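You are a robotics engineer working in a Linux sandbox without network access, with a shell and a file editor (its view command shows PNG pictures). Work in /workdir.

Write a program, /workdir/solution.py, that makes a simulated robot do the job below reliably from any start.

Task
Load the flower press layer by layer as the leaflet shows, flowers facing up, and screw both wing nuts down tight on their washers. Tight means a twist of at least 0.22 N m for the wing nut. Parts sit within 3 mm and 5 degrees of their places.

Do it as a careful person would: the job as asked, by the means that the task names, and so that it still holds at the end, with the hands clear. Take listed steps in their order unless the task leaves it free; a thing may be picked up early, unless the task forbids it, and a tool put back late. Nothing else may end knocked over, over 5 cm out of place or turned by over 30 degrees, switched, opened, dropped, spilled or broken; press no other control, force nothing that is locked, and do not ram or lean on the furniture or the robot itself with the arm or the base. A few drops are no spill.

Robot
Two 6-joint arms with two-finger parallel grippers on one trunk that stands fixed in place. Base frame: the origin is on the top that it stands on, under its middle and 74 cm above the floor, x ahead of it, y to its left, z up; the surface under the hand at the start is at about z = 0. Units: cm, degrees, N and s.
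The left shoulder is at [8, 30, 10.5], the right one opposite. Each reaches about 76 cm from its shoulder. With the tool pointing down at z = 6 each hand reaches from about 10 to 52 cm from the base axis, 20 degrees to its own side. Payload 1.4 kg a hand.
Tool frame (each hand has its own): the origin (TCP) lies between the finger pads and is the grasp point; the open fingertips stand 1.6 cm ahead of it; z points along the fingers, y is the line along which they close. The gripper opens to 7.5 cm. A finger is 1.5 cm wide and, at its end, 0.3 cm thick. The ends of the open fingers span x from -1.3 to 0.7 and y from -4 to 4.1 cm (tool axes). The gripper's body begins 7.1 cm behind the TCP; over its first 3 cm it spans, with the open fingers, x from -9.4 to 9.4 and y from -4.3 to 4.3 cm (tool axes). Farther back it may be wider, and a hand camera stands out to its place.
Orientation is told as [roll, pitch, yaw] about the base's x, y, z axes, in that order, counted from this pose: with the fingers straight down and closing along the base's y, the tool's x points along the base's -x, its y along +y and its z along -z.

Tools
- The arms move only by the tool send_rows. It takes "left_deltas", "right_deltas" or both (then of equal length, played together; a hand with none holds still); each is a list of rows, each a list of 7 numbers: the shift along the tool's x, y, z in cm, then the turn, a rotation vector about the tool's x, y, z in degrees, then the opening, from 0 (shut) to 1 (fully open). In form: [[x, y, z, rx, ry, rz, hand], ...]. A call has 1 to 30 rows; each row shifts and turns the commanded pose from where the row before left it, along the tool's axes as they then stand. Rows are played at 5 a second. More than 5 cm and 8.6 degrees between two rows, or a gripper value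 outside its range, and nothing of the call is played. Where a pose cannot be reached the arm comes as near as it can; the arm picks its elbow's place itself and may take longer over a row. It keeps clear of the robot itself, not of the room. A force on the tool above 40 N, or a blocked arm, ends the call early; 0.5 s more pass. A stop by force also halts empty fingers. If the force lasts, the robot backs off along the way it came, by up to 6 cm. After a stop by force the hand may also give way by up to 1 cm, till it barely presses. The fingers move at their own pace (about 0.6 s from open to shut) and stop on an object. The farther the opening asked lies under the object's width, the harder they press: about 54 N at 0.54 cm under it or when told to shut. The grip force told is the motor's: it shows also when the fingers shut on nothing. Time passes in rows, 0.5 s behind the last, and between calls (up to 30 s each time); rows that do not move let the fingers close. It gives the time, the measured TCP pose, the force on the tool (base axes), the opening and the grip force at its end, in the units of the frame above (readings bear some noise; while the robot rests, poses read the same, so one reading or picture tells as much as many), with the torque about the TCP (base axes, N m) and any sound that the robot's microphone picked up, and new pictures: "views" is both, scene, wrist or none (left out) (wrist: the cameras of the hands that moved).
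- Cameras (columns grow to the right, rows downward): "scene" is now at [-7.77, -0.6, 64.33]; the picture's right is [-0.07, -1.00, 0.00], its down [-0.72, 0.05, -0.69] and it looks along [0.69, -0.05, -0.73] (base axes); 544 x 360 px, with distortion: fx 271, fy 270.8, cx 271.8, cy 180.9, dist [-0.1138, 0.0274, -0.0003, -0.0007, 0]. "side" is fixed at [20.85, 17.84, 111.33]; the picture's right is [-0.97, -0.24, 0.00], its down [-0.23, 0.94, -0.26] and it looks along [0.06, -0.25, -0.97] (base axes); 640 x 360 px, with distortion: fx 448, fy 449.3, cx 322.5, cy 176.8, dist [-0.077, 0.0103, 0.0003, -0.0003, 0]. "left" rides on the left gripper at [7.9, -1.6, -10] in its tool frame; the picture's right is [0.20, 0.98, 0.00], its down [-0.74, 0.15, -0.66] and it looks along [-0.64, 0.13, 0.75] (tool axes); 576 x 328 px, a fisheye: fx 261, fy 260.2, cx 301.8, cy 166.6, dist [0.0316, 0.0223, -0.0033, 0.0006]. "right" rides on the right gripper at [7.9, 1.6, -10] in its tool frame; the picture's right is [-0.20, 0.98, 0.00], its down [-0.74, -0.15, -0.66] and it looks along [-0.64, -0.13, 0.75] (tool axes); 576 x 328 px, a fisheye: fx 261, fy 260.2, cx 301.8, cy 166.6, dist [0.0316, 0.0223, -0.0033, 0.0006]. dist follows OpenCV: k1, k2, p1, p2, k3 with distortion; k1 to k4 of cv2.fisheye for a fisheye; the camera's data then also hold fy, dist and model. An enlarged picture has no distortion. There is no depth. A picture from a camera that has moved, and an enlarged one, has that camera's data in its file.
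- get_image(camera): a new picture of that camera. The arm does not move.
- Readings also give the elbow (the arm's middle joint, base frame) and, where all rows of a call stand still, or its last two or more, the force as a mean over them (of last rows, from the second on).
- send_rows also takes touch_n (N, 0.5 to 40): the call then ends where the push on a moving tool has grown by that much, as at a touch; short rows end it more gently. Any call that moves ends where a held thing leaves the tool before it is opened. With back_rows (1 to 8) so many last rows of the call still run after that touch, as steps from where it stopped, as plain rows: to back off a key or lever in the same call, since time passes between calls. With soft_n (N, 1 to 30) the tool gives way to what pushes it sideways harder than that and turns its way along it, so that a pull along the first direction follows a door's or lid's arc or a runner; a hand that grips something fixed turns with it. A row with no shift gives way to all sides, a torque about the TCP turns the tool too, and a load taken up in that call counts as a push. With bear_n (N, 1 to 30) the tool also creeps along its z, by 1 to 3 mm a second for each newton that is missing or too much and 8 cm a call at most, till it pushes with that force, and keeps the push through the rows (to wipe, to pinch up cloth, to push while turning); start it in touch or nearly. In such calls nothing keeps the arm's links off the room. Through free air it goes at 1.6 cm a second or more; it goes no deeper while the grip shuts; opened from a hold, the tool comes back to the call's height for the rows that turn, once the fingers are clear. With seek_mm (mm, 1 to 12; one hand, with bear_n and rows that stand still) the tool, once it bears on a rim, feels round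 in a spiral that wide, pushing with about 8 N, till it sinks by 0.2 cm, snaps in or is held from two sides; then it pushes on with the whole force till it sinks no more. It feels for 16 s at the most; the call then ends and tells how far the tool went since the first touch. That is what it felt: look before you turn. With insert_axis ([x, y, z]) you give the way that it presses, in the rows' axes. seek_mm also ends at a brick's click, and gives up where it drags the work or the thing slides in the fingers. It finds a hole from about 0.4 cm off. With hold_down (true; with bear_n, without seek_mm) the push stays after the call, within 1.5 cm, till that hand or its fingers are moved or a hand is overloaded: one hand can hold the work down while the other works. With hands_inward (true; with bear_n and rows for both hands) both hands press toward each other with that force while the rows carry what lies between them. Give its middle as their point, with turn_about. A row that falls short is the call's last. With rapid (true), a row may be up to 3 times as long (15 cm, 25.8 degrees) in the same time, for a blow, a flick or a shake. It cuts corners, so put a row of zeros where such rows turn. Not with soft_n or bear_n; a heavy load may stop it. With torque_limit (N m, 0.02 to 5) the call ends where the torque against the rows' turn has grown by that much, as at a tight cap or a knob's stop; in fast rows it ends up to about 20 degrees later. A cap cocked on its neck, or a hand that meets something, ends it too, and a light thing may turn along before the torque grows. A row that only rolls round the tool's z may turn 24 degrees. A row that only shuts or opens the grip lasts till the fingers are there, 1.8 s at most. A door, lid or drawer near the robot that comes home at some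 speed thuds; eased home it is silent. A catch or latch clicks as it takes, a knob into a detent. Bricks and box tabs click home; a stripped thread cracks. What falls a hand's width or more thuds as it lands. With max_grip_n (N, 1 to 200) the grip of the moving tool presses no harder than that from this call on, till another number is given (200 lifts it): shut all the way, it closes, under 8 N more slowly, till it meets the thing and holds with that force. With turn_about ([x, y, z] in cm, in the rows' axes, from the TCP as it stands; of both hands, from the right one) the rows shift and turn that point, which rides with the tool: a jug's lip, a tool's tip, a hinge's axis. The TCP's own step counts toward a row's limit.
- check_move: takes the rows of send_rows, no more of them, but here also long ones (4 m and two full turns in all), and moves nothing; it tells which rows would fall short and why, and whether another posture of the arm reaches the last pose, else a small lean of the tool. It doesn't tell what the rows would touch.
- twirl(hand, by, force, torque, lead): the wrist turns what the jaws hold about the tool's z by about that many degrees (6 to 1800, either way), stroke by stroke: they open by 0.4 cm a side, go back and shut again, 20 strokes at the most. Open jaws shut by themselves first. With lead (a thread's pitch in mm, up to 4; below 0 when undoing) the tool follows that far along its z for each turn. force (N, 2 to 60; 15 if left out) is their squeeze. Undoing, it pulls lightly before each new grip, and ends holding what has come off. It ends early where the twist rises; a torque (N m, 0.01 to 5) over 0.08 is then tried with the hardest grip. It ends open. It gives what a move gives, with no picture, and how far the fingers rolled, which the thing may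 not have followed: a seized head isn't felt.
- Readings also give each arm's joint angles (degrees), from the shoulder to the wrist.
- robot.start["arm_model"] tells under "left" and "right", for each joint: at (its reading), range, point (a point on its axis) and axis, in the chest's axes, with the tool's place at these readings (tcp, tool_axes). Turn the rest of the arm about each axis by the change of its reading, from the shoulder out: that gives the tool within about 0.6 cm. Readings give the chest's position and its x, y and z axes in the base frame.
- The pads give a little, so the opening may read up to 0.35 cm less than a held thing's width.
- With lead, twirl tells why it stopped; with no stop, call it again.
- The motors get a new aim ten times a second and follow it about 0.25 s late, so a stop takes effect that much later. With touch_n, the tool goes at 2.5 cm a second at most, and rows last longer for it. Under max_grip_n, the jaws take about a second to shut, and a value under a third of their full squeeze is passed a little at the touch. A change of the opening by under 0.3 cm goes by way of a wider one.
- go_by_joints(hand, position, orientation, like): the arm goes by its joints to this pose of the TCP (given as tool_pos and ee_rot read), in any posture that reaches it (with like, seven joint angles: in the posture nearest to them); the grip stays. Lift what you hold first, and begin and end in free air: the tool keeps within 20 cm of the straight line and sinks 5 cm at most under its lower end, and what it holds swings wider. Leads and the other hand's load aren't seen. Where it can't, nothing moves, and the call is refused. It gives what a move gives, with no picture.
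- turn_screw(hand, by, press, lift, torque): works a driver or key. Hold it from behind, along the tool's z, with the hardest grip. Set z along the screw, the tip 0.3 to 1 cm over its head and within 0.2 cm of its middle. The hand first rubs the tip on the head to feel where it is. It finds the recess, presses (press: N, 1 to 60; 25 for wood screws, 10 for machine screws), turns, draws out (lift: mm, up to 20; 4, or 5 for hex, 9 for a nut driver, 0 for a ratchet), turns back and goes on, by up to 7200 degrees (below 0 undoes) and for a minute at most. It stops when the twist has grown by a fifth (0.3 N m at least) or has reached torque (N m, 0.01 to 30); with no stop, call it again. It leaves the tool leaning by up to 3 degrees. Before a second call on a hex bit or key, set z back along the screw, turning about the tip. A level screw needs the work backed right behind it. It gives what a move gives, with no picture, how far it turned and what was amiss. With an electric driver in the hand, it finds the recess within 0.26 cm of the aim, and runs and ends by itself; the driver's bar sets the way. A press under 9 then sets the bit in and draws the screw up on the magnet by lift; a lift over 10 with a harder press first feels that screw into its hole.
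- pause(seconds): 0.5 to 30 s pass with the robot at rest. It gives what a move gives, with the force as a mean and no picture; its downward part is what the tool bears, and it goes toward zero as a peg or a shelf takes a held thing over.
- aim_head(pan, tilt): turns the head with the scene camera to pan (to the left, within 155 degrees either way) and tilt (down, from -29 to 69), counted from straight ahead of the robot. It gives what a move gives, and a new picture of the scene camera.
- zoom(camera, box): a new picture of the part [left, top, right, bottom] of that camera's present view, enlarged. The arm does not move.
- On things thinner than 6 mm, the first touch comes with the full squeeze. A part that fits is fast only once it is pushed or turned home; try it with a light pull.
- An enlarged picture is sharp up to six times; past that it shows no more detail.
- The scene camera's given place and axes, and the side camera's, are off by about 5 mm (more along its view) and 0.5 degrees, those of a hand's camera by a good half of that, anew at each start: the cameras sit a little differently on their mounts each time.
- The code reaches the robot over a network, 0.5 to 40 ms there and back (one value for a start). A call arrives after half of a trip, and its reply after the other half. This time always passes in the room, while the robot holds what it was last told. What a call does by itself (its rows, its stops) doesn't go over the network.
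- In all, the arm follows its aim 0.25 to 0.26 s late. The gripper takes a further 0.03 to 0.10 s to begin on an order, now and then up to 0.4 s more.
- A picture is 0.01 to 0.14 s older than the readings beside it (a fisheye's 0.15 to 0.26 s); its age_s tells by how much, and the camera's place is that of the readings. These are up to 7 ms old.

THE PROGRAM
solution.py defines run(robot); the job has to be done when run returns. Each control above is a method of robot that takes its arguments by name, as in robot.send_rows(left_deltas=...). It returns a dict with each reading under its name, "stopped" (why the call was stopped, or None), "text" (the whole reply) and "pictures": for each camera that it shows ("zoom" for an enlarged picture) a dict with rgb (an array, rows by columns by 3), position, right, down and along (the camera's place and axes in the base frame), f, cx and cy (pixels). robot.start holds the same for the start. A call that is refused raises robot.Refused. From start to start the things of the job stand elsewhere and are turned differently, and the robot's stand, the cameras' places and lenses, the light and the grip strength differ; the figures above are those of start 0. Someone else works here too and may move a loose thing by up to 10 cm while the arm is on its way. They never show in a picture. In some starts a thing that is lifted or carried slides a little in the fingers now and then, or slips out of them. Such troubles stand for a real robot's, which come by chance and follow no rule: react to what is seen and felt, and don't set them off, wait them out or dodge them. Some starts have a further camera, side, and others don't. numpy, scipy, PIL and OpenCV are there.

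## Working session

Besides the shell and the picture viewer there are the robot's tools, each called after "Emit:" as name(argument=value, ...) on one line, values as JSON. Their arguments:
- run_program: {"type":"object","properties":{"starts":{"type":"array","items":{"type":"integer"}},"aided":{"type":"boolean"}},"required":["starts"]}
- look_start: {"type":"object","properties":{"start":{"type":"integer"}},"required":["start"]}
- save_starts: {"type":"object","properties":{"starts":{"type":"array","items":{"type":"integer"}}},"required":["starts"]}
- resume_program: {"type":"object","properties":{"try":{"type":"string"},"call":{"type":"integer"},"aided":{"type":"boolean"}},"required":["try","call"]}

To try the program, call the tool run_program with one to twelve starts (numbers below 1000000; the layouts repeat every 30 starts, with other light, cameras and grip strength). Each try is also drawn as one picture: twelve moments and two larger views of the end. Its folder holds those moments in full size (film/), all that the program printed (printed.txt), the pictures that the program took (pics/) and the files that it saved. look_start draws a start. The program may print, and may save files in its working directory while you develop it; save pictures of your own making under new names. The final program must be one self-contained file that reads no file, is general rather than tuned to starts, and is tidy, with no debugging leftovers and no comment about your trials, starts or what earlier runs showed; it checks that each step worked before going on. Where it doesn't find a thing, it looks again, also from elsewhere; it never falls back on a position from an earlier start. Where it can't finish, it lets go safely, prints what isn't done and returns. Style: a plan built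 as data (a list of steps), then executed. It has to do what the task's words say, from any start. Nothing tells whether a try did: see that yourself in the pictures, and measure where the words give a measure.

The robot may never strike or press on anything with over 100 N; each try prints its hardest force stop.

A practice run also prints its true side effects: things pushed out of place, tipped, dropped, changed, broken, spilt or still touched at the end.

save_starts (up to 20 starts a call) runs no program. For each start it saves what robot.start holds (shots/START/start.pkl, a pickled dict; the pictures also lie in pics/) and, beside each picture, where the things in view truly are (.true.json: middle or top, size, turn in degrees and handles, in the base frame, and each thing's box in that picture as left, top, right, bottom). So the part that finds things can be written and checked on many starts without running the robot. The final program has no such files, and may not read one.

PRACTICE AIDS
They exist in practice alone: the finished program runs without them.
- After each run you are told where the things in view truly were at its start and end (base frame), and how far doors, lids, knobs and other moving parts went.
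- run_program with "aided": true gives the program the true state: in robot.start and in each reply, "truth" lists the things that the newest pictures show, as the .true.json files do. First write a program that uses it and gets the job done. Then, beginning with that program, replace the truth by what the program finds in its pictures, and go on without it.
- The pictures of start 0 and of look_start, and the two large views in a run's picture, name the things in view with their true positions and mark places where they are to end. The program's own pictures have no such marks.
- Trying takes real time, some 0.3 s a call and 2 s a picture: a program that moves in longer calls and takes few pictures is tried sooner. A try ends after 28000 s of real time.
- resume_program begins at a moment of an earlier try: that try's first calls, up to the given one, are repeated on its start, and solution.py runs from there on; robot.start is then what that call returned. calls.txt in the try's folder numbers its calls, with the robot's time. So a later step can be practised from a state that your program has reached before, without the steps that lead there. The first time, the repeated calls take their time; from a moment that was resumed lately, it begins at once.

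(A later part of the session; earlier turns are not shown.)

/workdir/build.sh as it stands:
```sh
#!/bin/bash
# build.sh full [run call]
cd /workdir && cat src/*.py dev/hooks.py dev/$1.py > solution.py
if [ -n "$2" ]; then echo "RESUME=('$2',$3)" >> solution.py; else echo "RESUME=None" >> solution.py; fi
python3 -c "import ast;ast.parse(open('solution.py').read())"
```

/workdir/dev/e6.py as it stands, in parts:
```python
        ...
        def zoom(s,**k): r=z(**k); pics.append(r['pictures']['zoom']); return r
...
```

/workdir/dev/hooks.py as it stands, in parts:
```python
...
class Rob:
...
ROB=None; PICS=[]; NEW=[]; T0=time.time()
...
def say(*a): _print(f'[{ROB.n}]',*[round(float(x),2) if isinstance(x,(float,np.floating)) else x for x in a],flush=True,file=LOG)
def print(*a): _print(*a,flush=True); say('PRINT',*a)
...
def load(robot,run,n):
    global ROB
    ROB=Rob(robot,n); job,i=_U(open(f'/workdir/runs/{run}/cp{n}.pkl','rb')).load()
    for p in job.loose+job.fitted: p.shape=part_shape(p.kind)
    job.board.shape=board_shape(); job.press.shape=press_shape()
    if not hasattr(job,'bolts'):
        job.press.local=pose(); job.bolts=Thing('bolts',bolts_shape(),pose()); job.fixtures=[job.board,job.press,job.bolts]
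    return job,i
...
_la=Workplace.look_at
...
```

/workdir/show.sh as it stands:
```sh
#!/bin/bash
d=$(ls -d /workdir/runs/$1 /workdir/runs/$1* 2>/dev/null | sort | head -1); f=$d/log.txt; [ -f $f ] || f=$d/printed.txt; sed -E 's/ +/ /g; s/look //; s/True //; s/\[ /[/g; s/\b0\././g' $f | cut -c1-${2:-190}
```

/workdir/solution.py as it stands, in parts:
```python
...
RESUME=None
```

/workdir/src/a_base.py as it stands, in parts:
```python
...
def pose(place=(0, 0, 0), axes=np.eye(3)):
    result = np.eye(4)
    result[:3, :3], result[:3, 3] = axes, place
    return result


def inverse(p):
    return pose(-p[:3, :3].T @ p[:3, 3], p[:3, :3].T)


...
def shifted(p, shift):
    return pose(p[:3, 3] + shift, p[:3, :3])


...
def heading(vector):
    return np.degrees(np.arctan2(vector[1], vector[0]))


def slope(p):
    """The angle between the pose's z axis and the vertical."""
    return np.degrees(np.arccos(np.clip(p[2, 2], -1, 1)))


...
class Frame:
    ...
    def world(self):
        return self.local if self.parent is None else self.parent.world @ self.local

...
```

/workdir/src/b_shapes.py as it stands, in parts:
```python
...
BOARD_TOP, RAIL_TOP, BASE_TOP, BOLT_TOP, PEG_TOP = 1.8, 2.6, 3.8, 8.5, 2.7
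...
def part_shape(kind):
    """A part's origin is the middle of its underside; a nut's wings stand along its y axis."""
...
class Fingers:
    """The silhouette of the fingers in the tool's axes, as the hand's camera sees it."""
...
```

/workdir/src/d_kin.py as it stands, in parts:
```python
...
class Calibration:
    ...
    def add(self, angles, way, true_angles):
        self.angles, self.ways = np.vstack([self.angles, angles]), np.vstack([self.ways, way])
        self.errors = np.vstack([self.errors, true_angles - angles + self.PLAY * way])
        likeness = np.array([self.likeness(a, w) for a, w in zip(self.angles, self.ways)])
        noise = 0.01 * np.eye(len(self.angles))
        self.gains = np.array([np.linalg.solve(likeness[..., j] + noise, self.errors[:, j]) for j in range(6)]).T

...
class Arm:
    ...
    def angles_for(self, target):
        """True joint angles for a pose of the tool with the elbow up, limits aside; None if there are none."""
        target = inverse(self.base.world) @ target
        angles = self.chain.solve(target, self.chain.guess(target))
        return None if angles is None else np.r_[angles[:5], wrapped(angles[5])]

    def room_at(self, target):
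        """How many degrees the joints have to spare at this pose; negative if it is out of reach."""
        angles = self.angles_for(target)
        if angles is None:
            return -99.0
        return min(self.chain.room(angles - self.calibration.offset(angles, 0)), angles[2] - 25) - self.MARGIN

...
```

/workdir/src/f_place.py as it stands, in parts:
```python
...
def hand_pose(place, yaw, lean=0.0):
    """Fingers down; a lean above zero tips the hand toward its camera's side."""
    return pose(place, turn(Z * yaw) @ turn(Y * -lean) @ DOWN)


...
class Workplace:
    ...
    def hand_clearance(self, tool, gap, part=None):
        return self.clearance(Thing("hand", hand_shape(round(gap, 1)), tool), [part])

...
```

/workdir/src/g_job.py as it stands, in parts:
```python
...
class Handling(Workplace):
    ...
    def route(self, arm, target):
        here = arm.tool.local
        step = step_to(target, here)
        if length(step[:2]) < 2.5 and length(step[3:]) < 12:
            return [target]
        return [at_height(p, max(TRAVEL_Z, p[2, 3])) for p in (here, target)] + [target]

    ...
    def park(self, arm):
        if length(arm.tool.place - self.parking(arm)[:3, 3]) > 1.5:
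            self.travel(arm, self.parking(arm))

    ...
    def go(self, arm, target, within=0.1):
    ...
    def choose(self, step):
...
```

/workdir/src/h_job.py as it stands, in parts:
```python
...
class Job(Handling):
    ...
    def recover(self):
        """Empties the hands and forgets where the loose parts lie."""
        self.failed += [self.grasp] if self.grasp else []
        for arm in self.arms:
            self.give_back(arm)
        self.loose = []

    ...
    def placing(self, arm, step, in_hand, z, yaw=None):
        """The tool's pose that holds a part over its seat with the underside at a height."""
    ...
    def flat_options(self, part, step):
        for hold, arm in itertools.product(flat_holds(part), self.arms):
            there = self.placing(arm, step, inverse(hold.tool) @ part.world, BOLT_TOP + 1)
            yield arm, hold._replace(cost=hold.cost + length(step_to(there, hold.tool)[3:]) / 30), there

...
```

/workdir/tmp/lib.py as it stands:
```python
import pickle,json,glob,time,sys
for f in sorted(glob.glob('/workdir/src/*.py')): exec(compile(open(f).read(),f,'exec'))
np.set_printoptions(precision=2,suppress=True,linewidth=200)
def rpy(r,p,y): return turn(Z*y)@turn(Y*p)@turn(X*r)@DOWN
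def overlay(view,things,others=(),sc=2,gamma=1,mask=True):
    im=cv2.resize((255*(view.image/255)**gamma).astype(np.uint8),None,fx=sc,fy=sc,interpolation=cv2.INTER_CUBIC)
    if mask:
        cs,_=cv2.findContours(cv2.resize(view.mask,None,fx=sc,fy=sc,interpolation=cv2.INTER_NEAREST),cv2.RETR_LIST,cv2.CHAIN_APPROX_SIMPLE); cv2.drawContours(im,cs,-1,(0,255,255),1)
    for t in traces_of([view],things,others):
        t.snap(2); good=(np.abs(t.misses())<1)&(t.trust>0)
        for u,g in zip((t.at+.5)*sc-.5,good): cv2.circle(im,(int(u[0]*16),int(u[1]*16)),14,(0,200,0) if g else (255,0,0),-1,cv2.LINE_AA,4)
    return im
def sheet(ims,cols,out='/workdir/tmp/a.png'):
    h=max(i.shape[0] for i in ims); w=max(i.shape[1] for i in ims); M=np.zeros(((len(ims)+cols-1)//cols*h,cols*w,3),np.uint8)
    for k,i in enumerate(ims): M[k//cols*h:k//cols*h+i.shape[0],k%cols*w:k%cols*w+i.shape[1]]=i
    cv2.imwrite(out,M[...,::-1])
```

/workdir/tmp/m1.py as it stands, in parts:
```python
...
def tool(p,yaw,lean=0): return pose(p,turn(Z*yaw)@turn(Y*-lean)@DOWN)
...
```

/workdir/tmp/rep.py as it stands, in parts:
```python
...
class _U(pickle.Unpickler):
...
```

View /workdir/tmp/v.jpg

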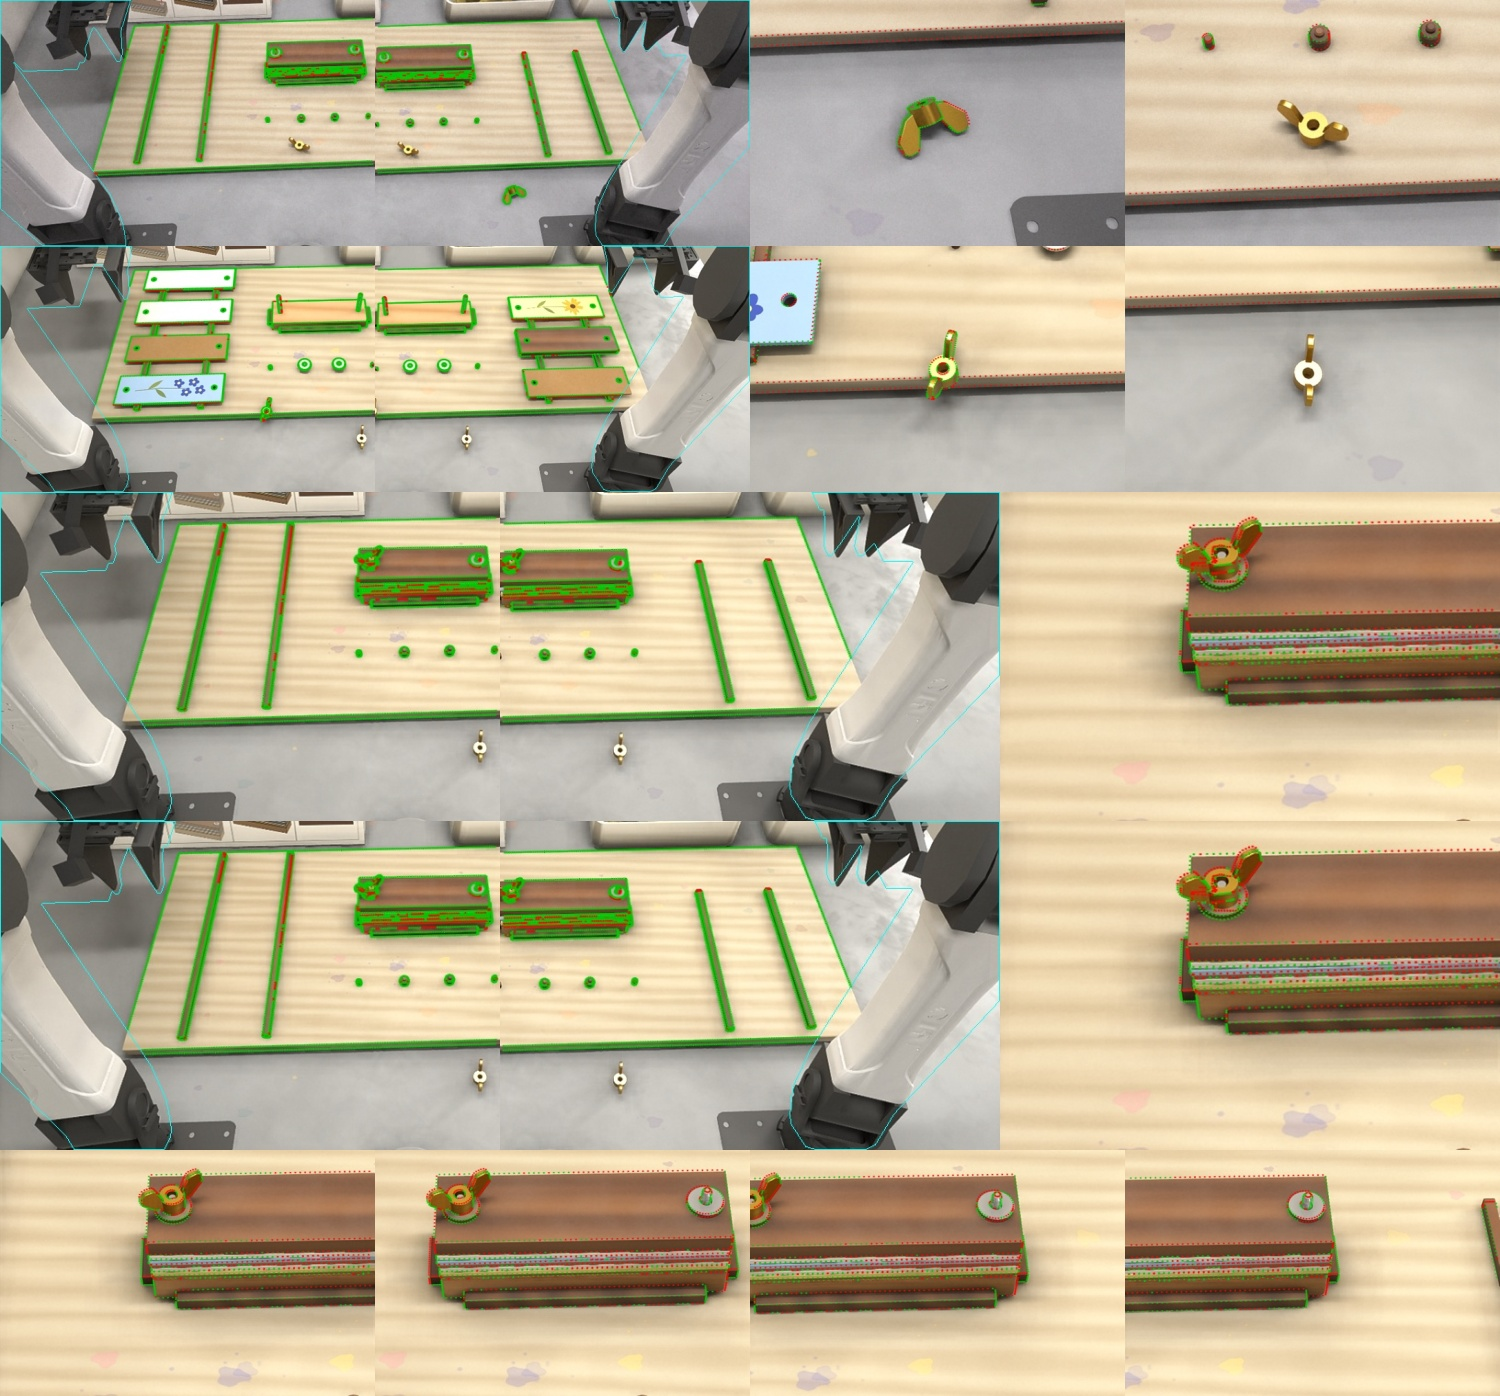

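```bash
cd /workdir/tmp; cat >> rep.py <<'EOF'
def cp(f):
    job,i=_U(open('/workdir/runs/'+f,'rb')).load()
    for p in job.loose+job.fitted: p.shape=part_shape(p.kind)
    return job
EOF
cat > q3.py <<'EOF'
exec(open('/workdir/tmp/rep.py').read())
job=cp('029_start0/cp153.pkl'); step=job.remaining[0]; part=job.choose(step); print(part.place,[len(a.calibration.angles) for a in job.arms])
seen=set()
for arm,h,there in job.flat_options(part,step):
    key=(arm.side,round(h.tool[1,3]),round(180-slope(h.tool)),round(heading(h.tool[:3,1])/10))
    if key in seen or arm.side=='right': continue
    seen.add(key); a=arm.angles_for(there)
    print(key,round(h.cost,1),round(arm.room_at(h.tool),1),round(arm.room_at(there),1),None if a is None else a.round(),round(job.hand_clearance(shifted(h.tool,.3*Z),7,part),2))
EOF
python3 q3.py; cd ..; ./show.sh 029_start25 | sed -n '/^\[99\] STEP/,/PRINT/p' | cut -c1-100 | head -50; ./show.sh 029_start19 | grep -a -B12 -A6 "did not get" | cut -c1-200
```

```text
[ 9.63 25.53  2.6 ] [0, 33]
('left', 28, 20, 0) 0.0 23.6 -99.0 None 0.42
('left', 27, 20, 0) 0.8 23.6 -99.0 None 0.42
('left', 25, 20, 0) 1.8 23.3 -99.0 None 0.42
('left', 30, 20, 0) 0.8 23.5 -99.0 None 0.42
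('left', 28, 10, 0) 1.0 18.3 -99.0 None 0.49
('left', 27, 10, 0) 1.8 17.6 -99.0 None 0.49
('left', 25, 10, 0) 2.8 16.3 -99.0 None 0.51
('left', 30, 10, 0) 1.8 19.0 -99.0 None 0.27
('left', 28, 0, 0) 2.0 12.3 -99.0 None 0.52
('left', 27, 0, 0) 2.8 10.8 -99.0 None 0.52
('left', 25, 0, 0) 3.8 8.2 -99.0 None 0.52
('left', 30, 0, 0) 2.8 13.7 -99.0 None 0.08
('left', 23, 20, 18) 6.0 -4.7 -99.0 None 0.38
('left', 25, 20, 18) 6.7 -2.6 -99.0 None 0.42
('left', 27, 20, 18) 7.7 -0.3 -99.0 None 0.42
('left', 22, 20, 18) 6.7 -8.2 -99.0 None 0.42
('left', 23, 10, 18) 7.0 0.2 -99.0 None 0.51
('left', 25, 10, 18) 7.7 1.9 -99.0 None 0.49
('left', 27, 10, 18) 8.7 4.3 -99.0 None 0.48
('left', 22, 10, 18) 7.7 -1.5 -99.0 None 0.34
('left', 23, 0, 18) 8.0 4.0 -99.0 None 0.52
('left', 25, 0, 18) 8.7 5.8 -99.0 None 0.52
('left', 27, 0, 18) 9.7 8.3 -99.0 None 0.52
('left', 22, 0, 18) 8.7 2.2 -99.0 None 0.16
[99] STEP lay card clock 188.9 137.5
[101] barred r [-15.01 -28.09 3.7 ] lean 10 j[-19. -32. 146. 69. 81. -110.]
[102] barred r [-15. -24.59 3.75] lean 20 j[-17. -31. 146. 71. 71. -108.]
[103] barred r [-15.01 -26.59 3.7 ] lean 10 j[-13. -33. 147. 69. 80. -103.]
[104] barred r [-15.01 -28.09 3.6 ] lean 0 j[-6. -35. 149. 66. 90. -96.]
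[105] barred r [-15. -24.59 3.7 ] lean 10 j[-3. -35. 148. 68. 80. -93.]
[106] barred r [-15.01 -26.59 3.6 ] lean 0 j[2. -35. 149. 66. 90. -88.]
[107] barred r [-15. -24.59 3.6 ] lean 0 j[11. -34. 149. 65. 90. -79.]
[108] barred r [-15. -23.09 3.75] lean 20 j[5. -34. 147. 69. 110. 95.]
[109] barred r [-15.02 -29.59 4.23] lean 0 j[-13. -34. 147. 67. 90. -103.]
[110] barred r [-14.99 -21.59 3.75] lean 20 j[12. -33. 147. 70. 110. 103.]
[111] barred r [-15. -24.59 3.75] lean 20 j[-2. -35. 148. 67. 110. 87.]
[112] barred r [-15. -23.09 3.7 ] lean 10 j[-10. -35. 148. 66. 100. 80.]
[113] barred r [-14.99 -21.59 3.7 ] lean 10 j[-2. -35. 148. 67. 100. 88.]
[114] barred r [-15. -24.59 3.7 ] lean 10 j[-17. -35. 148. 64. 100. 73.]
[115] barred r [-15.01 -26.59 3.75] lean 20 j[-12. -36. 148. 64. 110. 77.]
[116] barred r [-15. -23.09 3.6 ] lean 0 j[-23. -32. 148. 64. 90. 67.]
[117] barred r [-15. -24.59 3.6 ] lean 0 j[-29. -30. 147. 63. 90. 61.]
[118] barred r [-15.01 -26.59 3.7 ] lean 10 j[-25. -33. 147. 62. 99. 65.]
[119] barred r [-15.01 -26.59 3.6 ] lean 0 j[-36. -27. 145. 61. 90. 54.]
[120] barred r [-14.99 -21.59 4.23] lean 0 j[-16. -34. 147. 67. 90. 74.]
[120] PRINT lay card: the card cannot be taken where it lies
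[55] grip (0, 25) 5.13 24.1
[59] r yellow sheet o[.75 382.1 ] o[.75 382.11] p0.86 o[.72 1269.11] p0.98 o[.72 1269.63] tool [-.08 -.01 -.02 .02 -.2 .12] part [-.08 -.1 9.99] tilt .33 bolt [.13 1.53] err [-.08 . -.01] pr
[66] r yellow sheet o[.69 414.32] o[.7 415.3] p0.83 o[.75 1353.32] p0.98 o[.75 1359.42] tool [-. -.02 .04 . -.07 -.06] part [-.23 -.13 8.97] tilt .11 bolt [.27 .49] err [-.03 -.03 -.03] pres
[71] r yellow sheet o[.77 440.77] p0.82 o[.71 1367.12] p0.99 o[.71 1367.32] tool [-.04 .04 .03 -.08 -.07 -.15] part [-.05 -.02 8.91] tilt .12 bolt [.06 .43] err [-.05 -.02 .01] press [-.03 -
[72] mv r [-.03 -2.78 8.83] 90 F [-.1 .7 .9] T -.05 gap 5.13
[74] r yellow sheet o[.83 469.72] p0.92 o[.76 1392.59] p0.97 o[.76 1392.28] tool [.05 -.02 -.04 .05 .14 .16] part [.04 -.16 7.58] tilt .45 bolt [.16 -.9 ] err [-.06 -.06 -.02] press [-.03 -.
[75] mv r [-.1 -2.61 6. ] -270 F [.8 -.4 1.7] T .03 gap 5.13
[76] grip (6.7,) 6.72 .1
[79] r yellow sheet o[.81 740.84] p0.98 o[.79 1477.94] tool [-.1 .1 -.01 -.04 .03 .13] part [-.07 -.01 4.16] tilt .35 bolt [.02 -4.34] err [-.07 -.01 -.04] press [-.06 -.02 -.04]
[79] CHECKPOINT 12 t 201.12
[79] STEP lay blotter clock 4.9 143.4
[80] grasp r [1.4 23.02 3.75] lean 20 j[49. 53. 48. 64. 77. -39.] w 5.2 gap 7.0 askew 20.0 t 202
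[81] PRINT lay blotter: the right arm did not get through
[91] found p0.97 p0.99 p0.98 p0.93 p0.87 p0.98 p1.0 m0.8 m0.84 blot[1.41 25.53 2.6 ]0 blot[9.65 25.53 2.6 ]0 blue[-15. 25.51 2.6 ]0 card[-15.02 -25.62 2.6 ]0 plat[-6.83 -25.53 2.6 ]0 wash[-1
[92] grasp r [1.4 21.53 3.75] lean 20 j[47. 49. 55. 61. 77. -40.] w 5.2 gap 7.0 askew 20.0 t 226
[96] r blotter o[.9 928.22] p1.0 tool [-.07 -.07 .02 -.19 -.19 -.21] part [1.41 25.53 2.61] tilt .05 bolt err [.01 .03 .01] press 
[99] r blotter o[.92 815.23] p1.0 tool [.05 .04 -.02 -.01 .01 .06] part [1.42 25.54 2.61] tilt .16 bolt err [.01 .04 .01] press 
[100] mv r [1.41 21.54 3.71] -270 F [3.6 4.4 1. ] T -.06 gap 7.02
[101] grip (0, 25) 5.13 22.8
```

```bash
cd /workdir/tmp; cat > q3.py <<'EOF'
exec(open('/workdir/tmp/rep.py').read())
for f,side in (('029_start0/cp153.pkl',0),('029_start25/cp99.pkl',1)):
    job=cp(f); step=job.remaining[0]; part=job.choose(step); arm=job.arms[side]; print(part.place,arm.chain.limits.T)
    for yaw,lean,off in itertools.product((-90,90),(-30,-20,-10,10,20,30,40),(2.5,4,5.5,-2.5,-5)):
        tip = Fingers.TIP * np.cos(np.radians(lean)) + 0.7 * abs(np.sin(np.radians(lean)))
        tool=part.world@hand_pose([0,off*arm.sign,tip-.55],yaw,lean)
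        there=job.placing(arm,step,inverse(tool)@part.world,BOLT_TOP+1); a=arm.angles_for(tool); b=arm.angles_for(there)
        r=min(arm.room_at(tool),arm.room_at(there))
        if r>0: print(yaw,lean,off,round(r,1),a.round(),b.round(),round(job.hand_clearance(shifted(tool,.3*Z),7,part),2))
EOF
python3 q3.py
```

```text
[ 9.63 25.53  2.6 ] [[-148.  -88.    2.  -88.    2. -118.]
 [ 173.  118.  175.   88.  178.  118.]]
-90 20 5.5 6.2 [ 15.  35.  77.  62.  71. -74.] [ 49.  52.  34.  79.  77. -39.] -0.14
-90 30 2.5 18.7 [ 15.  35.  80.  57.  61. -73.] [ 49.  46.  46.  64.  71. -37.] 0.28
-90 30 4 23.5 [ 13.  34.  80.  58.  61. -75.] [ 48.  42.  53.  62.  70. -38.] 0.28
-90 30 5.5 25.4 [ 11.  34.  81.  59.  61. -77.] [ 47.  39.  59.  60.  70. -39.] -0.21
-90 40 2.5 32.5 [ 11.  33.  84.  53.  51. -75.] [ 47.  36.  67.  46.  64. -36.] -0.07
-90 40 4 30.9 [  9.  33.  84.  55.  51. -78.] [ 45.  33.  71.  45.  63. -37.] -0.07
-90 40 5.5 29.2 [  7.  33.  84.  56.  50. -80.] [ 44.  31.  75.  44.  62. -38.] -0.25
-90 40 -2.5 20.4 [ 18.  35.  82.  49.  52. -67.] [ 51.  47.  48.  52.  66. -32.] -0.07
-90 40 -5 3.7 [ 21.  36.  80.  47.  53. -63.] [ 52.  56.  31.  59.  67. -31.] -0.16
[-15.   -25.59   2.6 ] [[-148.  -88.    2.  -88.    2. -118.]
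 [ 173.  118.  175.   88.  178.  118.]]
-90 -10 -2.5 5.0 [-33. -25. 147.  64.  82.  56.] [ 46.  27.  78.  82.  97. -44.] 0.55
-90 -10 -5 7.2 [-24. -29. 149.  65.  81.  66.] [ 43.  23.  84.  80.  97. -47.] -0.15
-90 10 2.5 18.4 [-31. -31. 146.  60.  99.  59.] [ 45.  21.  83.  69.  83. -45.] 0.55
-90 10 4 17.6 [-36. -29. 145.  58.  98.  54.] [ 46.  24.  79.  70.  83. -43.] -0.03
-90 10 5.5 16.7 [-40. -27. 144.  56.  98.  49.] [ 48.  26.  76.  71.  83. -42.] -0.25
-90 10 -2.5 19.9 [-10. -35. 148.  66. 100.  80.] [ 39.  14.  92.  67.  82. -51.] 0.55
-90 10 -5 19.0 [  3. -35. 148.  68. 100.  93.] [ 36.  11.  96.  67.  82. -54.] -0.25
-90 20 2.5 23.1 [-19. -36. 148.  61. 109.  70.] [ 41.  15.  92.  60.  75. -47.] 0.55
-90 20 4 23.4 [-25. -35. 148.  58. 108.  64.] [ 43.  17.  89.  60.  76. -45.] 0.06
-90 20 5.5 23.9 [-31. -33. 147.  56. 107.  58.] [ 45.  19.  86.  61.  76. -43.] -0.14
-90 20 -2.5 17.9 [  5. -34. 147.  69. 110.  95.] [ 35.   8.  99.  61.  74. -53.] 0.55
-90 20 -5 8.6 [ 17. -31. 146.  71. 109. 108.] [ 31.   6. 102.  62.  73. -57.] -0.21
-90 30 2.5 21.9 [ -5. -36. 149.  64. 120.  84.] [ 38.   9. 100.  51.  67. -48.] 0.55
-90 30 4 21.5 [-12. -37. 150.  60. 119.  76.] [ 40.  11.  98.  51.  67. -46.] 0.05
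-90 30 5.5 21.3 [-19. -37. 150.  56. 118.  68.] [ 42.  13.  96.  50.  68. -44.] 0.04
-90 30 -2.5 5.0 [ 19. -29. 146.  73. 118. 111.] [ 30.   4. 106.  54.  64. -56.] 0.55
-90 40 2.5 15.2 [  9. -31. 150.  68. 129. 101.] [ 34.   4. 108.  42.  58. -49.] 0.55
-90 40 4 20.2 [  1. -34. 151.  64. 130.  92.] [ 36.   6. 107.  41.  59. -47.] -0.02
-90 40 5.5 19.3 [ -6. -36. 152.  59. 130.  82.] [ 38.   8. 105.  40.  60. -44.] 0.16
90 -20 5.5 0.5 [  6. -32. 153.  61. 110. -83.] [ 45.  28.  79.  87. 104. -43.] -0.19
90 -10 2.5 5.0 [  8. -33. 151.  64. 100. -82.] [ 46.  27.  78.  82.  97. -44.] 0.55
90 -10 4 6.4 [  1. -34. 151.  63. 100. -89.] [ 44.  24.  82.  81.  97. -45.] -0.03
90 -10 5.5 7.6 [ -6. -34. 151.  62. 100. -97.] [ 42.  22.  85.  80.  97. -47.] -0.25
90 10 2.5 4.4 [ -19.  -32.  146.   69.   81. -110.] [ 39.  14.  92.  67.  82. -51.] 0.55
90 10 -2.5 18.4 [  4. -35. 148.  67.  80. -86.] [ 45.  21.  83.  69.  83. -45.] 0.55
90 10 -5 17.0 [ 16. -35. 148.  64.  80. -74.] [ 47.  25.  77.  70.  83. -42.] -0.15
90 20 -2.5 13.2 [ -10.  -33.  147.   70.   70. -101.] [ 41.  15.  92.  60.  75. -47.] 0.55
90 20 -5 19.3 [  2. -35. 148.  67.  70. -88.] [ 44.  18.  87.  60.  76. -44.] -0.17
90 30 -5 9.9 [ -12.  -31.  147.   71.   61. -104.] [ 41.  12.  97.  51.  68. -45.] -0.25
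```

```bash
cd /workdir; cat > dev/probe.py <<'EOF'
def run(robot):
    job,_=load(robot,*RESUME)
    step=job.remaining[0]; part=job.choose(step); arm=job.arms[1]; job.park(job.arms[0])
    TX=[]; f=ROB.r.check_move
    class R2:
        Refused=robot.Refused
        def check_move(s,**k): o=f(**k); TX.append(o['text']); return o
    arm.robot=R2(); mg=_MG
    for yaw,lean,off in itertools.product((-90,90),(-20,-10,0,10,20,30),(2.5,4,5.5,7,-2.5,-4)):
        tip = Fingers.TIP * np.cos(np.radians(lean)) + 0.7 * abs(np.sin(np.radians(lean)))
        tool=part.world@hand_pose([0,off*arm.sign,tip-.55],yaw,lean)
        if arm.room_at(tool)<-6: continue
        res=[]
        for m in (0,1.5,2.5,3.5):
            res.append(mg(arm,job.route(arm,tool),m))
            if not res[-1]: break
        say(yaw,lean,off,arm.room_at(tool),arm.angles_for(tool).round(),res,'' if res[-1] else TX[-1][:260].replace('\n',' | '))
EOF
sed -i 's/^wrap(Arm,.may_go./_MG=Arm.may_go\n&/' dev/hooks.py; grep -n -A1 _MG dev/hooks.py; ./build.sh probe 029_start25 99
```

```text
63:_MG=Arm.may_go
64-wrap(Arm,'may_go',lambda s,r,pre,t,m: r or say('barred',_d(s,t[-1])))
```

Emit:
resume_program(try="029_start25", call=99, aided=true)

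```text
start 25: the program ran to its end; ended at 203 s after 120 calls; force stops 0; side effects: none; picture: runs/030_start25/film.png
truly, at the start (base frame, cm): press card middle [25.7, 17.5, 2.8], turned -90.0 degrees; yellow flower sheet middle [33.9, -33.5, 2.8], turned -90.0 degrees; white blotter middle [33.9, 17.5, 2.8], turned -90.0 degrees; press card middle [17.5, -33.5, 2.8], turned -90.0 degrees; blue flower sheet middle [17.5, 17.5, 2.8], turned -90.0 degrees; white blotter middle [42.1, 17.5, 2.8], turned -90.0 degrees; press plate middle [25.7, -33.5, 3.2], turned -90.0 degrees; press washer middle [21.5, -5.0, 2.9], turned -90.0 degrees; press washer middle [21.5, -11.0, 2.9], turned -90.0 degrees; wing nut middle [11.1, -1.6, 1.1], turned -56.0 degrees; wing nut middle [15.7, -17.1, 2.9], turned -54.0 degrees; flower press leaflet middle [57.3, 22.4, 13.3], turned -90.0 degrees; yellow painting shirt middle [57.1, -23.9, 3.8], its own corners (two of the hem, then the upper outer ends) [[59.4, -20.9, 0.5], [58.4, -26.7, 0.5], [60.3, -33.4, 0.5], [52.8, -18.9, 0.5]], the middle of its top edge [56.7, -27.4, 6.4], 18% lying open; washing basket middle [57.7, -25.0, 3.0], turned -90.0 degrees; press base middle [32.5, -8.0, 5.1], turned -90.0 degrees; drawing board middle [29.5, -8.0, 1.5], turned -90.0 degrees
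truly, at the end (base frame, cm): press card middle [32.6, -8.1, 4.0], turned -90.0 degrees; yellow flower sheet middle [32.6, -8.0, 4.4], turned -90.0 degrees; white blotter middle [32.6, -7.9, 4.8], turned -90.0 degrees; press card middle [17.5, -33.5, 2.8], turned -90.0 degrees; blue flower sheet middle [17.5, 17.5, 2.8], turned -90.0 degrees; white blotter middle [42.1, 17.5, 2.8], turned -90.0 degrees; press plate middle [25.7, -33.5, 3.2], turned -90.0 degrees; press washer middle [21.5, -5.0, 2.9], turned -90.0 degrees; press washer middle [21.5, -11.0, 2.9], turned -90.0 degrees; wing nut middle [11.1, -1.6, 1.1], turned -56.0 degrees; wing nut middle [15.7, -17.1, 2.9], turned -54.0 degrees; flower press leaflet middle [57.3, 22.4, 13.3], turned -90.0 degrees; washing basket middle [57.7, -54.0, 3.0], turned -90.0 degrees; blue painting shirt middle [58.3, -55.1, 3.8], its own corners (two of the hem, then the upper outer ends) [[56.0, -58.1, 0.5], [57.0, -52.3, 0.5], [55.1, -45.6, 0.5], [62.6, -60.1, 0.5]], the middle of its top edge [58.7, -51.6, 6.4], 17% lying open; yellow painting shirt middle [57.1, -23.9, 3.8], its own corners (two of the hem, then the upper outer ends) [[59.4, -20.9, 0.5], [58.4, -26.7, 0.5], [60.3, -33.4, 0.5], [52.8, -18.9, 0.5]], the middle of its top edge [56.7, -27.4, 6.4], 18% lying open; washing basket middle [57.7, -25.0, 3.0], turned -90.0 degrees
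```

```bash
cd /workdir; cut -c1-330 runs/030_start25/log.txt | head -70
```

```text
[100] -90 -20 2.5 22.12 [-53.  -6. 138.  65.  78.  36.] [True, True, True, True] 
[100] -90 -20 4 21.98 [-55.  -3. 135.  65.  79.  33.] [True, True, True, True] 
[100] -90 -20 5.5 21.73 [-57.  -1. 133.  65.  79.  31.] [True, True, True, True] 
[100] -90 -20 7 21.37 [-59.   2. 130.  65.  80.  29.] [True, True, True, True] 
[100] -90 -20 -2.5 22.17 [-41. -16. 145.  64.  75.  47.] [False] right hand would fall short: row 18, 19, 20, 21, 22, 23, 24, 25, 26, 27, 28, 29, 30 (row 18: the arm would meet the robot's body; short by 4.8 cm and 7.0 degrees; no clear posture reaches the last pose from here; it does with the tool turned by [0.0, 14.0, 5.0
[100] -90 -20 -4 22.2 [-37. -19. 147.  64.  74.  51.] [False] right hand would fall short: row 17, 18, 19, 20, 21, 22, 23, 24, 25, 26, 27, 28, 29, 30 (row 17: the arm would meet the robot's body; short by 0.4 cm and 1.0 degrees; no clear posture reaches the last pose from here; it does with the tool turned by [0.0, 14.0,
[100] -90 -10 2.5 24.58 [-47. -16. 141.  62.  83.  42.] [True, True, True, True] 
[100] -90 -10 4 25.07 [-51. -13. 139.  62.  84.  39.] [True, True, True, True] 
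[100] -90 -10 5.5 25.46 [-53. -10. 137.  61.  84.  36.] [True, True, True, True] 
[100] -90 -10 7 25.73 [-56.  -7. 134.  61.  84.  34.] [True, True, True, True] 
[100] -90 -10 -2.5 22.68 [-33. -25. 147.  64.  82.  56.] [False] right hand would fall short: row 18 (row 18: the arm would meet the robot's body; short by 4.6 cm and 1.0 degrees; no clear posture reaches the last pose from here; it does with the tool turned by [0.0, 15.0, 3.0] degrees about the base axes)
[100] -90 -10 -4 22.25 [-28. -28. 148.  64.  81.  62.] [False] right hand would fall short: row 17, 18 (row 17: the arm would meet the robot's body; short by 0.7 cm and 0.0 degrees; no clear posture reaches the last pose from here; it does with the tool turned by [0.0, 15.0, 3.0] degrees about the base axes)
[100] -90 0 2.5 26.39 [-40. -24. 144.  60.  90.  50.] [True, True, False] right hand would fall short: row 21 (row 21: the arm would meet the robot's body; short by 0.4 cm and 0.0 degrees; another posture of the arm reaches the last pose)
[100] -90 0 4 27.56 [-44. -22. 142.  59.  90.  46.] [True, True, True, True] 
[100] -90 0 5.5 28.64 [-48. -19. 141.  58.  90.  42.] [True, True, True, True] 
[100] -90 0 7 29.61 [-51. -16. 139.  57.  90.  39.] [True, True, True, True] 
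[100] -90 0 -2.5 22.57 [-23. -32. 148.  64.  90.  67.] [False] right hand would fall short: row 17, 18, 19, 20, 21, 22, 23, 24, 25, 26, 27, 28, 29, 30 (row 17: the arm would meet the robot's body; short by 0.4 cm and 0.0 degrees; no clear posture reaches the last pose from here; it does with the tool turned by [0.0, 15.0,
[100] -90 0 -4 21.72 [-16. -33. 148.  65.  90.  74.] [False] right hand would fall short: row 17, 18, 19, 20, 21, 22, 23, 24, 25, 26, 27, 28, 29, 30 (row 17: the arm would meet the robot's body; short by 0.7 cm and 0.0 degrees; no clear posture reaches the last pose from here; it does with the tool turned by [0.0, 15.0,
[100] -90 10 2.5 24.89 [-31. -31. 146.  60.  99.  59.] [False] right hand would fall short: row 18 (row 18: the arm would meet the robot's body; short by 2.0 cm and 0.0 degrees; no clear posture reaches the last pose from here; it does with the tool turned by [0.0, 15.0, -3.0] degrees about the base axes)
[100] -90 10 4 25.83 [-36. -29. 145.  58.  98.  54.] [True, True, True, False] right hand would fall short: row 21 (row 21: the arm would meet the robot's body; short by 0.5 cm and 0.0 degrees; another posture of the arm reaches the last pose)
[100] -90 10 5.5 26.98 [-40. -27. 144.  56.  98.  49.] [True, True, True, True] 
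[100] -90 10 7 28.34 [-44. -24. 143.  55.  97.  45.] [True, True, True, True] 
[100] -90 10 -2.5 20.87 [-10. -35. 148.  66. 100.  80.] [False] right hand would fall short: row 17, 18, 19, 20, 21, 22, 23, 24, 25, 26, 27, 28, 29, 30 (row 17: the arm would meet the robot's body; short by 0.9 cm and 0.0 degrees; no clear posture reaches the last pose from here; it does with the tool turned by [0.0, 15.0,
[100] -90 10 -4 19.63 [ -2. -35. 148.  67. 100.  88.] [False] right hand would fall short: row 17, 18, 19, 20, 21, 22, 23, 24, 25, 26, 27, 28, 29, 30 (row 17: the arm would meet the robot's body; short by 0.7 cm and 1.0 degrees; no clear posture reaches the last pose from here; it does with the tool turned by [0.0, 15.0,
[100] -90 20 2.5 23.13 [-19. -36. 148.  61. 109.  70.] [False] right hand would fall short: row 18, 19, 20, 21, 22, 23, 24, 25, 26, 27, 28, 29, 30 (row 18: the arm would meet the robot's body; short by 3.6 cm and 0.0 degrees; no clear posture reaches the last pose from here; it does with the tool turned by [0.0, 14.0, -5.
[100] -90 20 4 23.4 [-25. -35. 148.  58. 108.  64.] [True, False] right hand would fall short: row 21, 22 (row 21: the arm would meet the robot's body; short by 0.4 cm and 0.0 degrees; another posture of the arm reaches the last pose)
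[100] -90 20 5.5 23.89 [-31. -33. 147.  56. 107.  58.] [True, True, True, True] 
[100] -90 20 7 24.6 [-36. -32. 147.  53. 106.  52.] [True, True, True, True] 
[100] -90 20 -2.5 17.95 [  5. -34. 147.  69. 110.  95.] [False] right hand would fall short: row 17, 18, 19, 20, 21, 22, 23, 24, 25, 26, 27, 28, 29, 30 (row 17: the arm would meet the robot's body; short by 5.1 cm and 7.0 degrees; no clear posture reaches the last pose from here; it does with the tool turned by [0.0, 14.0,
[100] -90 20 -4 13.47 [ 12. -33. 147.  70. 110. 103.] [False] right hand would fall short: row 16, 17, 18, 19, 20, 21, 22, 23, 24, 25, 26, 27, 28, 29, 30 (row 16: the arm would meet the robot's body; short by 1.0 cm and 2.0 degrees; no clear posture reaches the last pose from here; it does with the tool turned by [0.0, 1
[100] -90 30 2.5 21.91 [ -5. -36. 149.  64. 120.  84.] [False] right hand would fall short: row 18, 19, 20, 21, 22, 23, 24, 25, 26, 27, 28, 29, 30 (row 18: the arm would meet the robot's body; short by 4.7 cm and 0.0 degrees; no clear posture reaches the last pose from here; it does with the tool turned by [0.0, 13.0, -7.
[100] -90 30 4 21.49 [-12. -37. 150.  60. 119.  76.] [False] right hand would fall short: row 18, 19, 20, 21, 22, 23, 24, 25, 26, 27, 28, 29, 30 (row 18: the arm would meet the robot's body; short by 2.7 cm and 0.0 degrees; no clear posture reaches the last pose from here; it does with the tool turned by [0.0, 13.0, -7.
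[100] -90 30 5.5 21.26 [-19. -37. 150.  56. 118.  68.] [True, True, True, False] right hand would fall short: row 22 (row 22: the arm would meet the robot's body; short by 1.2 cm and 0.0 degrees; another posture of the arm reaches the last pose)
[100] -90 30 7 21.26 [-25. -36. 150.  53. 117.  61.] [True, True, True, True] 
[100] -90 30 -2.5 4.99 [ 19. -29. 146.  73. 118. 111.] [False] right hand would fall short: row 15, 16, 17, 18, 19, 20, 21, 22, 23, 24, 25, 26, 27, 28, 29, 30 (row 15: the arm would meet the robot's body; short by 0.6 cm and 1.0 degrees; no clear posture reaches the last pose from here; it does with the tool turned by [0.
[100] -90 30 -4 -1.99 [ 25. -26. 145.  75. 117. 118.] [False] right hand would fall short: row 16, 17, 18, 19, 20, 21, 22, 23, 24, 25, 26, 27, 28, 29, 30 (row 16: the arm would meet the robot's body; short by 2.7 cm and 7.0 degrees; no clear posture reaches the last pose from here; it does with the tool turned by [0.0, 1
[100] 90 -20 2.5 19.51 [ 20. -28. 152.  63. 109. -69.] [False] right hand would fall short: row 17, 18, 19, 20, 21, 22, 23, 24, 25, 26, 27, 28, 29, 30 (row 17: the arm would meet the robot's body; short by 2.5 cm and 0.0 degrees; no clear posture reaches the last pose from here; it does with the tool turned by [-15.0, 0.0
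[100] 90 -20 4 18.56 [ 13. -30. 153.  62. 109. -76.] [False] right hand would fall short: row 17, 18, 19, 20, 21, 22, 23, 24, 25, 26, 27, 28, 29, 30 (row 17: the arm would meet the robot's body; short by 3.0 cm and 0.0 degrees; no clear posture reaches the last pose from here; it does with the tool turned by [-11.0, -10
[100] 90 -20 5.5 17.83 [  6. -32. 153.  61. 110. -83.] [False] right hand would fall short: row 17, 18, 19, 20, 21, 22, 23, 24, 25, 26, 27, 28, 29, 30 (row 17: the arm would meet the robot's body; short by 3.3 cm and 0.0 degrees; no clear posture reaches the last pose from here; it does with the tool turned by [-15.0, 0.0
[100] 90 -20 7 17.32 [ -1. -33. 154.  59. 110. -91.] [False] right hand would fall short: row 17, 18, 19, 20, 21, 22, 23, 24, 25, 26, 27, 28, 29, 30 (row 17: the arm would meet the robot's body; short by 3.5 cm and 0.0 degrees; no clear posture reaches the last pose from here; it does with the tool turned by [-15.0, 0.0
[100] 90 -20 -2.5 22.35 [ 38. -19. 147.  64. 106. -50.] [False] right hand would fall short: row 17, 18, 19, 20, 21, 22, 23, 24, 25, 26, 27, 28, 29, 30 (row 17: the arm would meet the robot's body; short by 0.7 cm and 1.0 degrees; no clear posture reaches the last pose from here; it does with the tool turned by [-11.0, 10.
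[100] 90 -20 -4 22.39 [ 43. -16. 145.  64. 105. -46.] [False] right hand would fall short: row 18, 19, 20, 21, 22, 23, 24, 25, 26, 27, 28, 29, 30 (row 18: the arm would meet the robot's body; short by 4.6 cm and 6.0 degrees; no clear posture reaches the last pose from here; it does with the tool turned by [-15.0, 0.0, 0.
[100] 90 -10 2.5 20.7 [  8. -33. 151.  64. 100. -82.] [False] right hand would fall short: row 17, 18 (row 17: the arm would meet the robot's body; short by 1.8 cm and 0.0 degrees; no clear posture reaches the last pose from here; it does with the tool turned by [-11.0, 10.0, -2.0] degrees about the base axes)
[100] 90 -10 4 20.38 [  1. -34. 151.  63. 100. -89.] [False] right hand would fall short: row 17, 18 (row 17: the arm would meet the robot's body; short by 1.8 cm and 0.0 degrees; no clear posture reaches the last pose from here; it does with the tool turned by [-11.0, 10.0, -2.0] degrees about the base axes)
[100] 90 -10 5.5 17.64 [ -6. -34. 151.  62. 100. -97.] [False] right hand would fall short: row 17, 18 (row 17: the arm would meet the robot's body; short by 1.8 cm and 0.0 degrees; no clear posture reaches the last pose from here; it does with the tool turned by [-11.0, 10.0, -2.0] degrees about the base axes)
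[100] 90 -10 7 10.38 [ -14.  -34.  151.   61.  100. -104.] [False] right hand would fall short: row 17, 18 (row 17: the arm would meet the robot's body; short by 1.8 cm and 0.0 degrees; no clear posture reaches the last pose from here; it does with the tool turned by [-15.0, 0.0, 0.0] degrees about the base axes)
[100] 90 -10 -2.5 22.34 [ 30. -27. 148.  64.  99. -60.] [False] right hand would fall short: row 18 (row 18: the arm would meet the robot's body; short by 4.6 cm and 2.0 degrees; no clear posture reaches the last pose from here; it does with the tool turned by [-11.0, 11.0, -2.0] degrees about the base axes)
[100] 90 -10 -4 22.89 [ 35. -24. 146.  64.  98. -55.] [False] right hand would fall short: row 18 (row 18: the arm would meet the robot's body; short by 4.6 cm and 0.0 degrees; no clear posture reaches the last pose from here; it does with the tool turned by [-11.0, 11.0, -2.0] degrees about the base axes)
[100] 90 0 2.5 18.55 [ -6. -35. 149.  66.  90. -96.] [False] right hand would fall short: row 17, 18 (row 17: the arm would meet the robot's body; short by 0.6 cm and 0.0 degrees; no clear posture reaches the last pose from here; it does with the tool turned by [0.0, 15.0, 0.0] degrees about the base axes)
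[100] 90 0 4 11.34 [ -13.  -34.  149.   65.   90. -103.] [False] right hand would fall short: row 17, 18 (row 17: the arm would meet the robot's body; short by 0.4 cm and 0.0 degrees; no clear posture reaches the last pose from here; it does with the tool turned by [0.0, 15.0, 0.0] degrees about the base axes)
[100] 90 0 5.5 4.54 [ -19.  -33.  148.   65.   90. -110.] [False] right hand would fall short: row 18 (row 18: the arm would meet the robot's body; short by 4.7 cm and 0.0 degrees; no clear posture reaches the last pose from here; it does with the tool turned by [0.0, 15.0, 0.0] degrees about the base axes)
[100] 90 0 7 -1.73 [ -26.  -31.  147.   64.   90. -116.] [False] right hand would fall short: row 18 (row 18: the arm would meet the robot's body; short by 4.6 cm and 0.0 degrees; no clear posture reaches the last pose from here; it does with the tool turned by [-10.0, 11.0, 0.0] degrees about the base axes)
[100] 90 0 -2.5 21.7 [ 18. -33. 148.  65.  90. -72.] [False] right hand would fall short: row 17, 18 (row 17: the arm would meet the robot's body; short by 0.6 cm and 0.0 degrees; no clear posture reaches the last pose from here; it does with the tool turned by [-11.0, 11.0, 0.0] degrees about the base axes)
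[100] 90 0 -4 22.7 [ 25. -31. 148.  64.  90. -66.] [False] right hand would fall short: row 18 (row 18: the arm would meet the robot's body; short by 4.7 cm and 0.0 degrees; no clear posture reaches the last pose from here; it does with the tool turned by [-11.0, 11.0, 0.0] degrees about the base axes)
[100] 90 10 2.5 4.4 [ -19.  -32.  146.   69.   81. -110.] [False] right hand would fall short: row 16, 17, 18, 19, 20, 21, 22, 23, 24, 25, 26, 27, 28, 29, 30 (row 16: the arm would meet the robot's body; short by 0.9 cm and 2.0 degrees; no clear posture reaches the last pose from here; it does with the tool turned by [0.0, 1
[100] 90 10 4 -1.96 [ -26.  -30.  145.   69.   81. -116.] [False] right hand would fall short: row 17, 18, 19, 20, 21, 22, 23, 24, 25, 26, 27, 28, 29, 30 (row 17: the arm would meet the robot's body; short by 2.0 cm and 3.0 degrees; no clear posture reaches the last pose from here; it does with the tool turned by [0.0, 15.0,
[100] 90 10 -2.5 19.49 [  4. -35. 148.  67.  80. -86.] [False] right hand would fall short: row 17, 18 (row 17: the arm would meet the robot's body; short by 0.7 cm and 1.0 degrees; no clear posture reaches the last pose from here; it does with the tool turned by [-11.0, 10.0, 2.0] degrees about the base axes)
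[100] 90 10 -4 20.89 [ 12. -35. 148.  65.  80. -78.] [False] right hand would fall short: row 17, 18 (row 17: the arm would meet the robot's body; short by 0.9 cm and 0.0 degrees; no clear posture reaches the last pose from here; it does with the tool turned by [-11.0, 10.0, 2.0] degrees about the base axes)
[100] 90 20 -2.5 13.23 [ -10.  -33.  147.   70.   70. -101.] [False] right hand would fall short: row 16, 17, 18, 19, 20, 21, 22, 23, 24, 25, 26, 27, 28, 29, 30 (row 16: the arm would meet the robot's body; short by 0.7 cm and 2.0 degrees; no clear posture reaches the last pose from here; it does with the tool turned by [0.0, 1
[100] 90 20 -4 17.89 [ -3. -35. 147.  68.  70. -93.] [False] right hand would fall short: row 16, 17, 18, 19, 20, 21, 22, 23, 24, 25, 26, 27, 28, 29, 30 (row 16: the arm would meet the robot's body; short by 2.6 cm and 4.0 degrees; no clear posture reaches the last pose from here; it does with the tool turned by [-11.0,
[100] 90 30 -2.5 -2.55 [ -23.  -27.  146.   74.   63. -116.] [False] right hand would fall short: row 15, 16, 17, 18, 19, 20, 21, 22, 23, 24, 25, 26, 27, 28, 29, 30 (row 15: the arm would meet the robot's body; short by 0.9 cm and 2.0 degrees; no clear posture reaches the last pose from here; it does with the tool turned by [-1
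[100] 90 30 -4 4.68 [ -17.  -30.  147.   72.   61. -109.] [False] right hand would fall short: row 15, 16, 17, 18, 19, 20, 21, 22, 23, 24, 25, 26, 27, 28, 29, 30 (row 15: the arm would meet the robot's body; short by 0.5 cm and 1.0 degrees; no clear posture reaches the last pose from here; it does with the tool turned by [0.
```

```bash
cd /workdir; cat > dev/probe.py <<'EOF'
def run(robot):
    global ROB
    ROB=Rob(robot,345)
    b,pics,T=pickle.load(open('/workdir/runs/029_start7/look0345.pkl','rb'))
    class Mock:
        def nxt(s,**k):
            p=pics.pop(0); return {'pictures':{k:{**v,'rgb':cv2.imdecode(v['rgb'],1)} for k,v in p.items()}}
        get_image=zoom=nxt
    M=Mock()
    class U(pickle.Unpickler):
        def persistent_load(s,i): return M if i=='rob' else None if i=='big' else globals()[i]
    job,arm,part,a=U(io.BytesIO(b)).load()
    rest=pose([-7,13,2.92],arm.tool.local[:3,:3]@part.local[:3,:3])
    _la(job,arm,part,*a)
    class Spy:
        Refused=robot.Refused
        def __getattr__(s,name):
            def call(**k):
                o=getattr(ROB,name)(**k)
                if name in('send_rows','go_by_joints'):
                    z=robot.zoom(camera='scene',box=[130,70,370,230])
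                    cv2.imwrite(f's{ROB.n}.jpg',z['pictures']['zoom']['rgb'][...,::-1])
                    say(name,list(k)[0],o['right_tool_pos'],o['right_ee_rot'],o['right_joint angles'],'gap',o['right_finger_gap'],'F',o['right_ft_force'],[(t['name'],t['centre']) for t in z.get('truth',[]) if t['name'] in('press base','wing nut')])
                    say('   ',o['text'][:300].replace('\n',' | '))
                return o
            return call
    job.robot=Spy()
    for x in job.arms: x.robot=job.robot
    try: job.go(arm,shifted(rest,.8*Z)@inverse(part.local),.2)
    except Trouble as t: say(t)
    job.recover()
EOF
./build.sh probe
```

```text
(no output)
```

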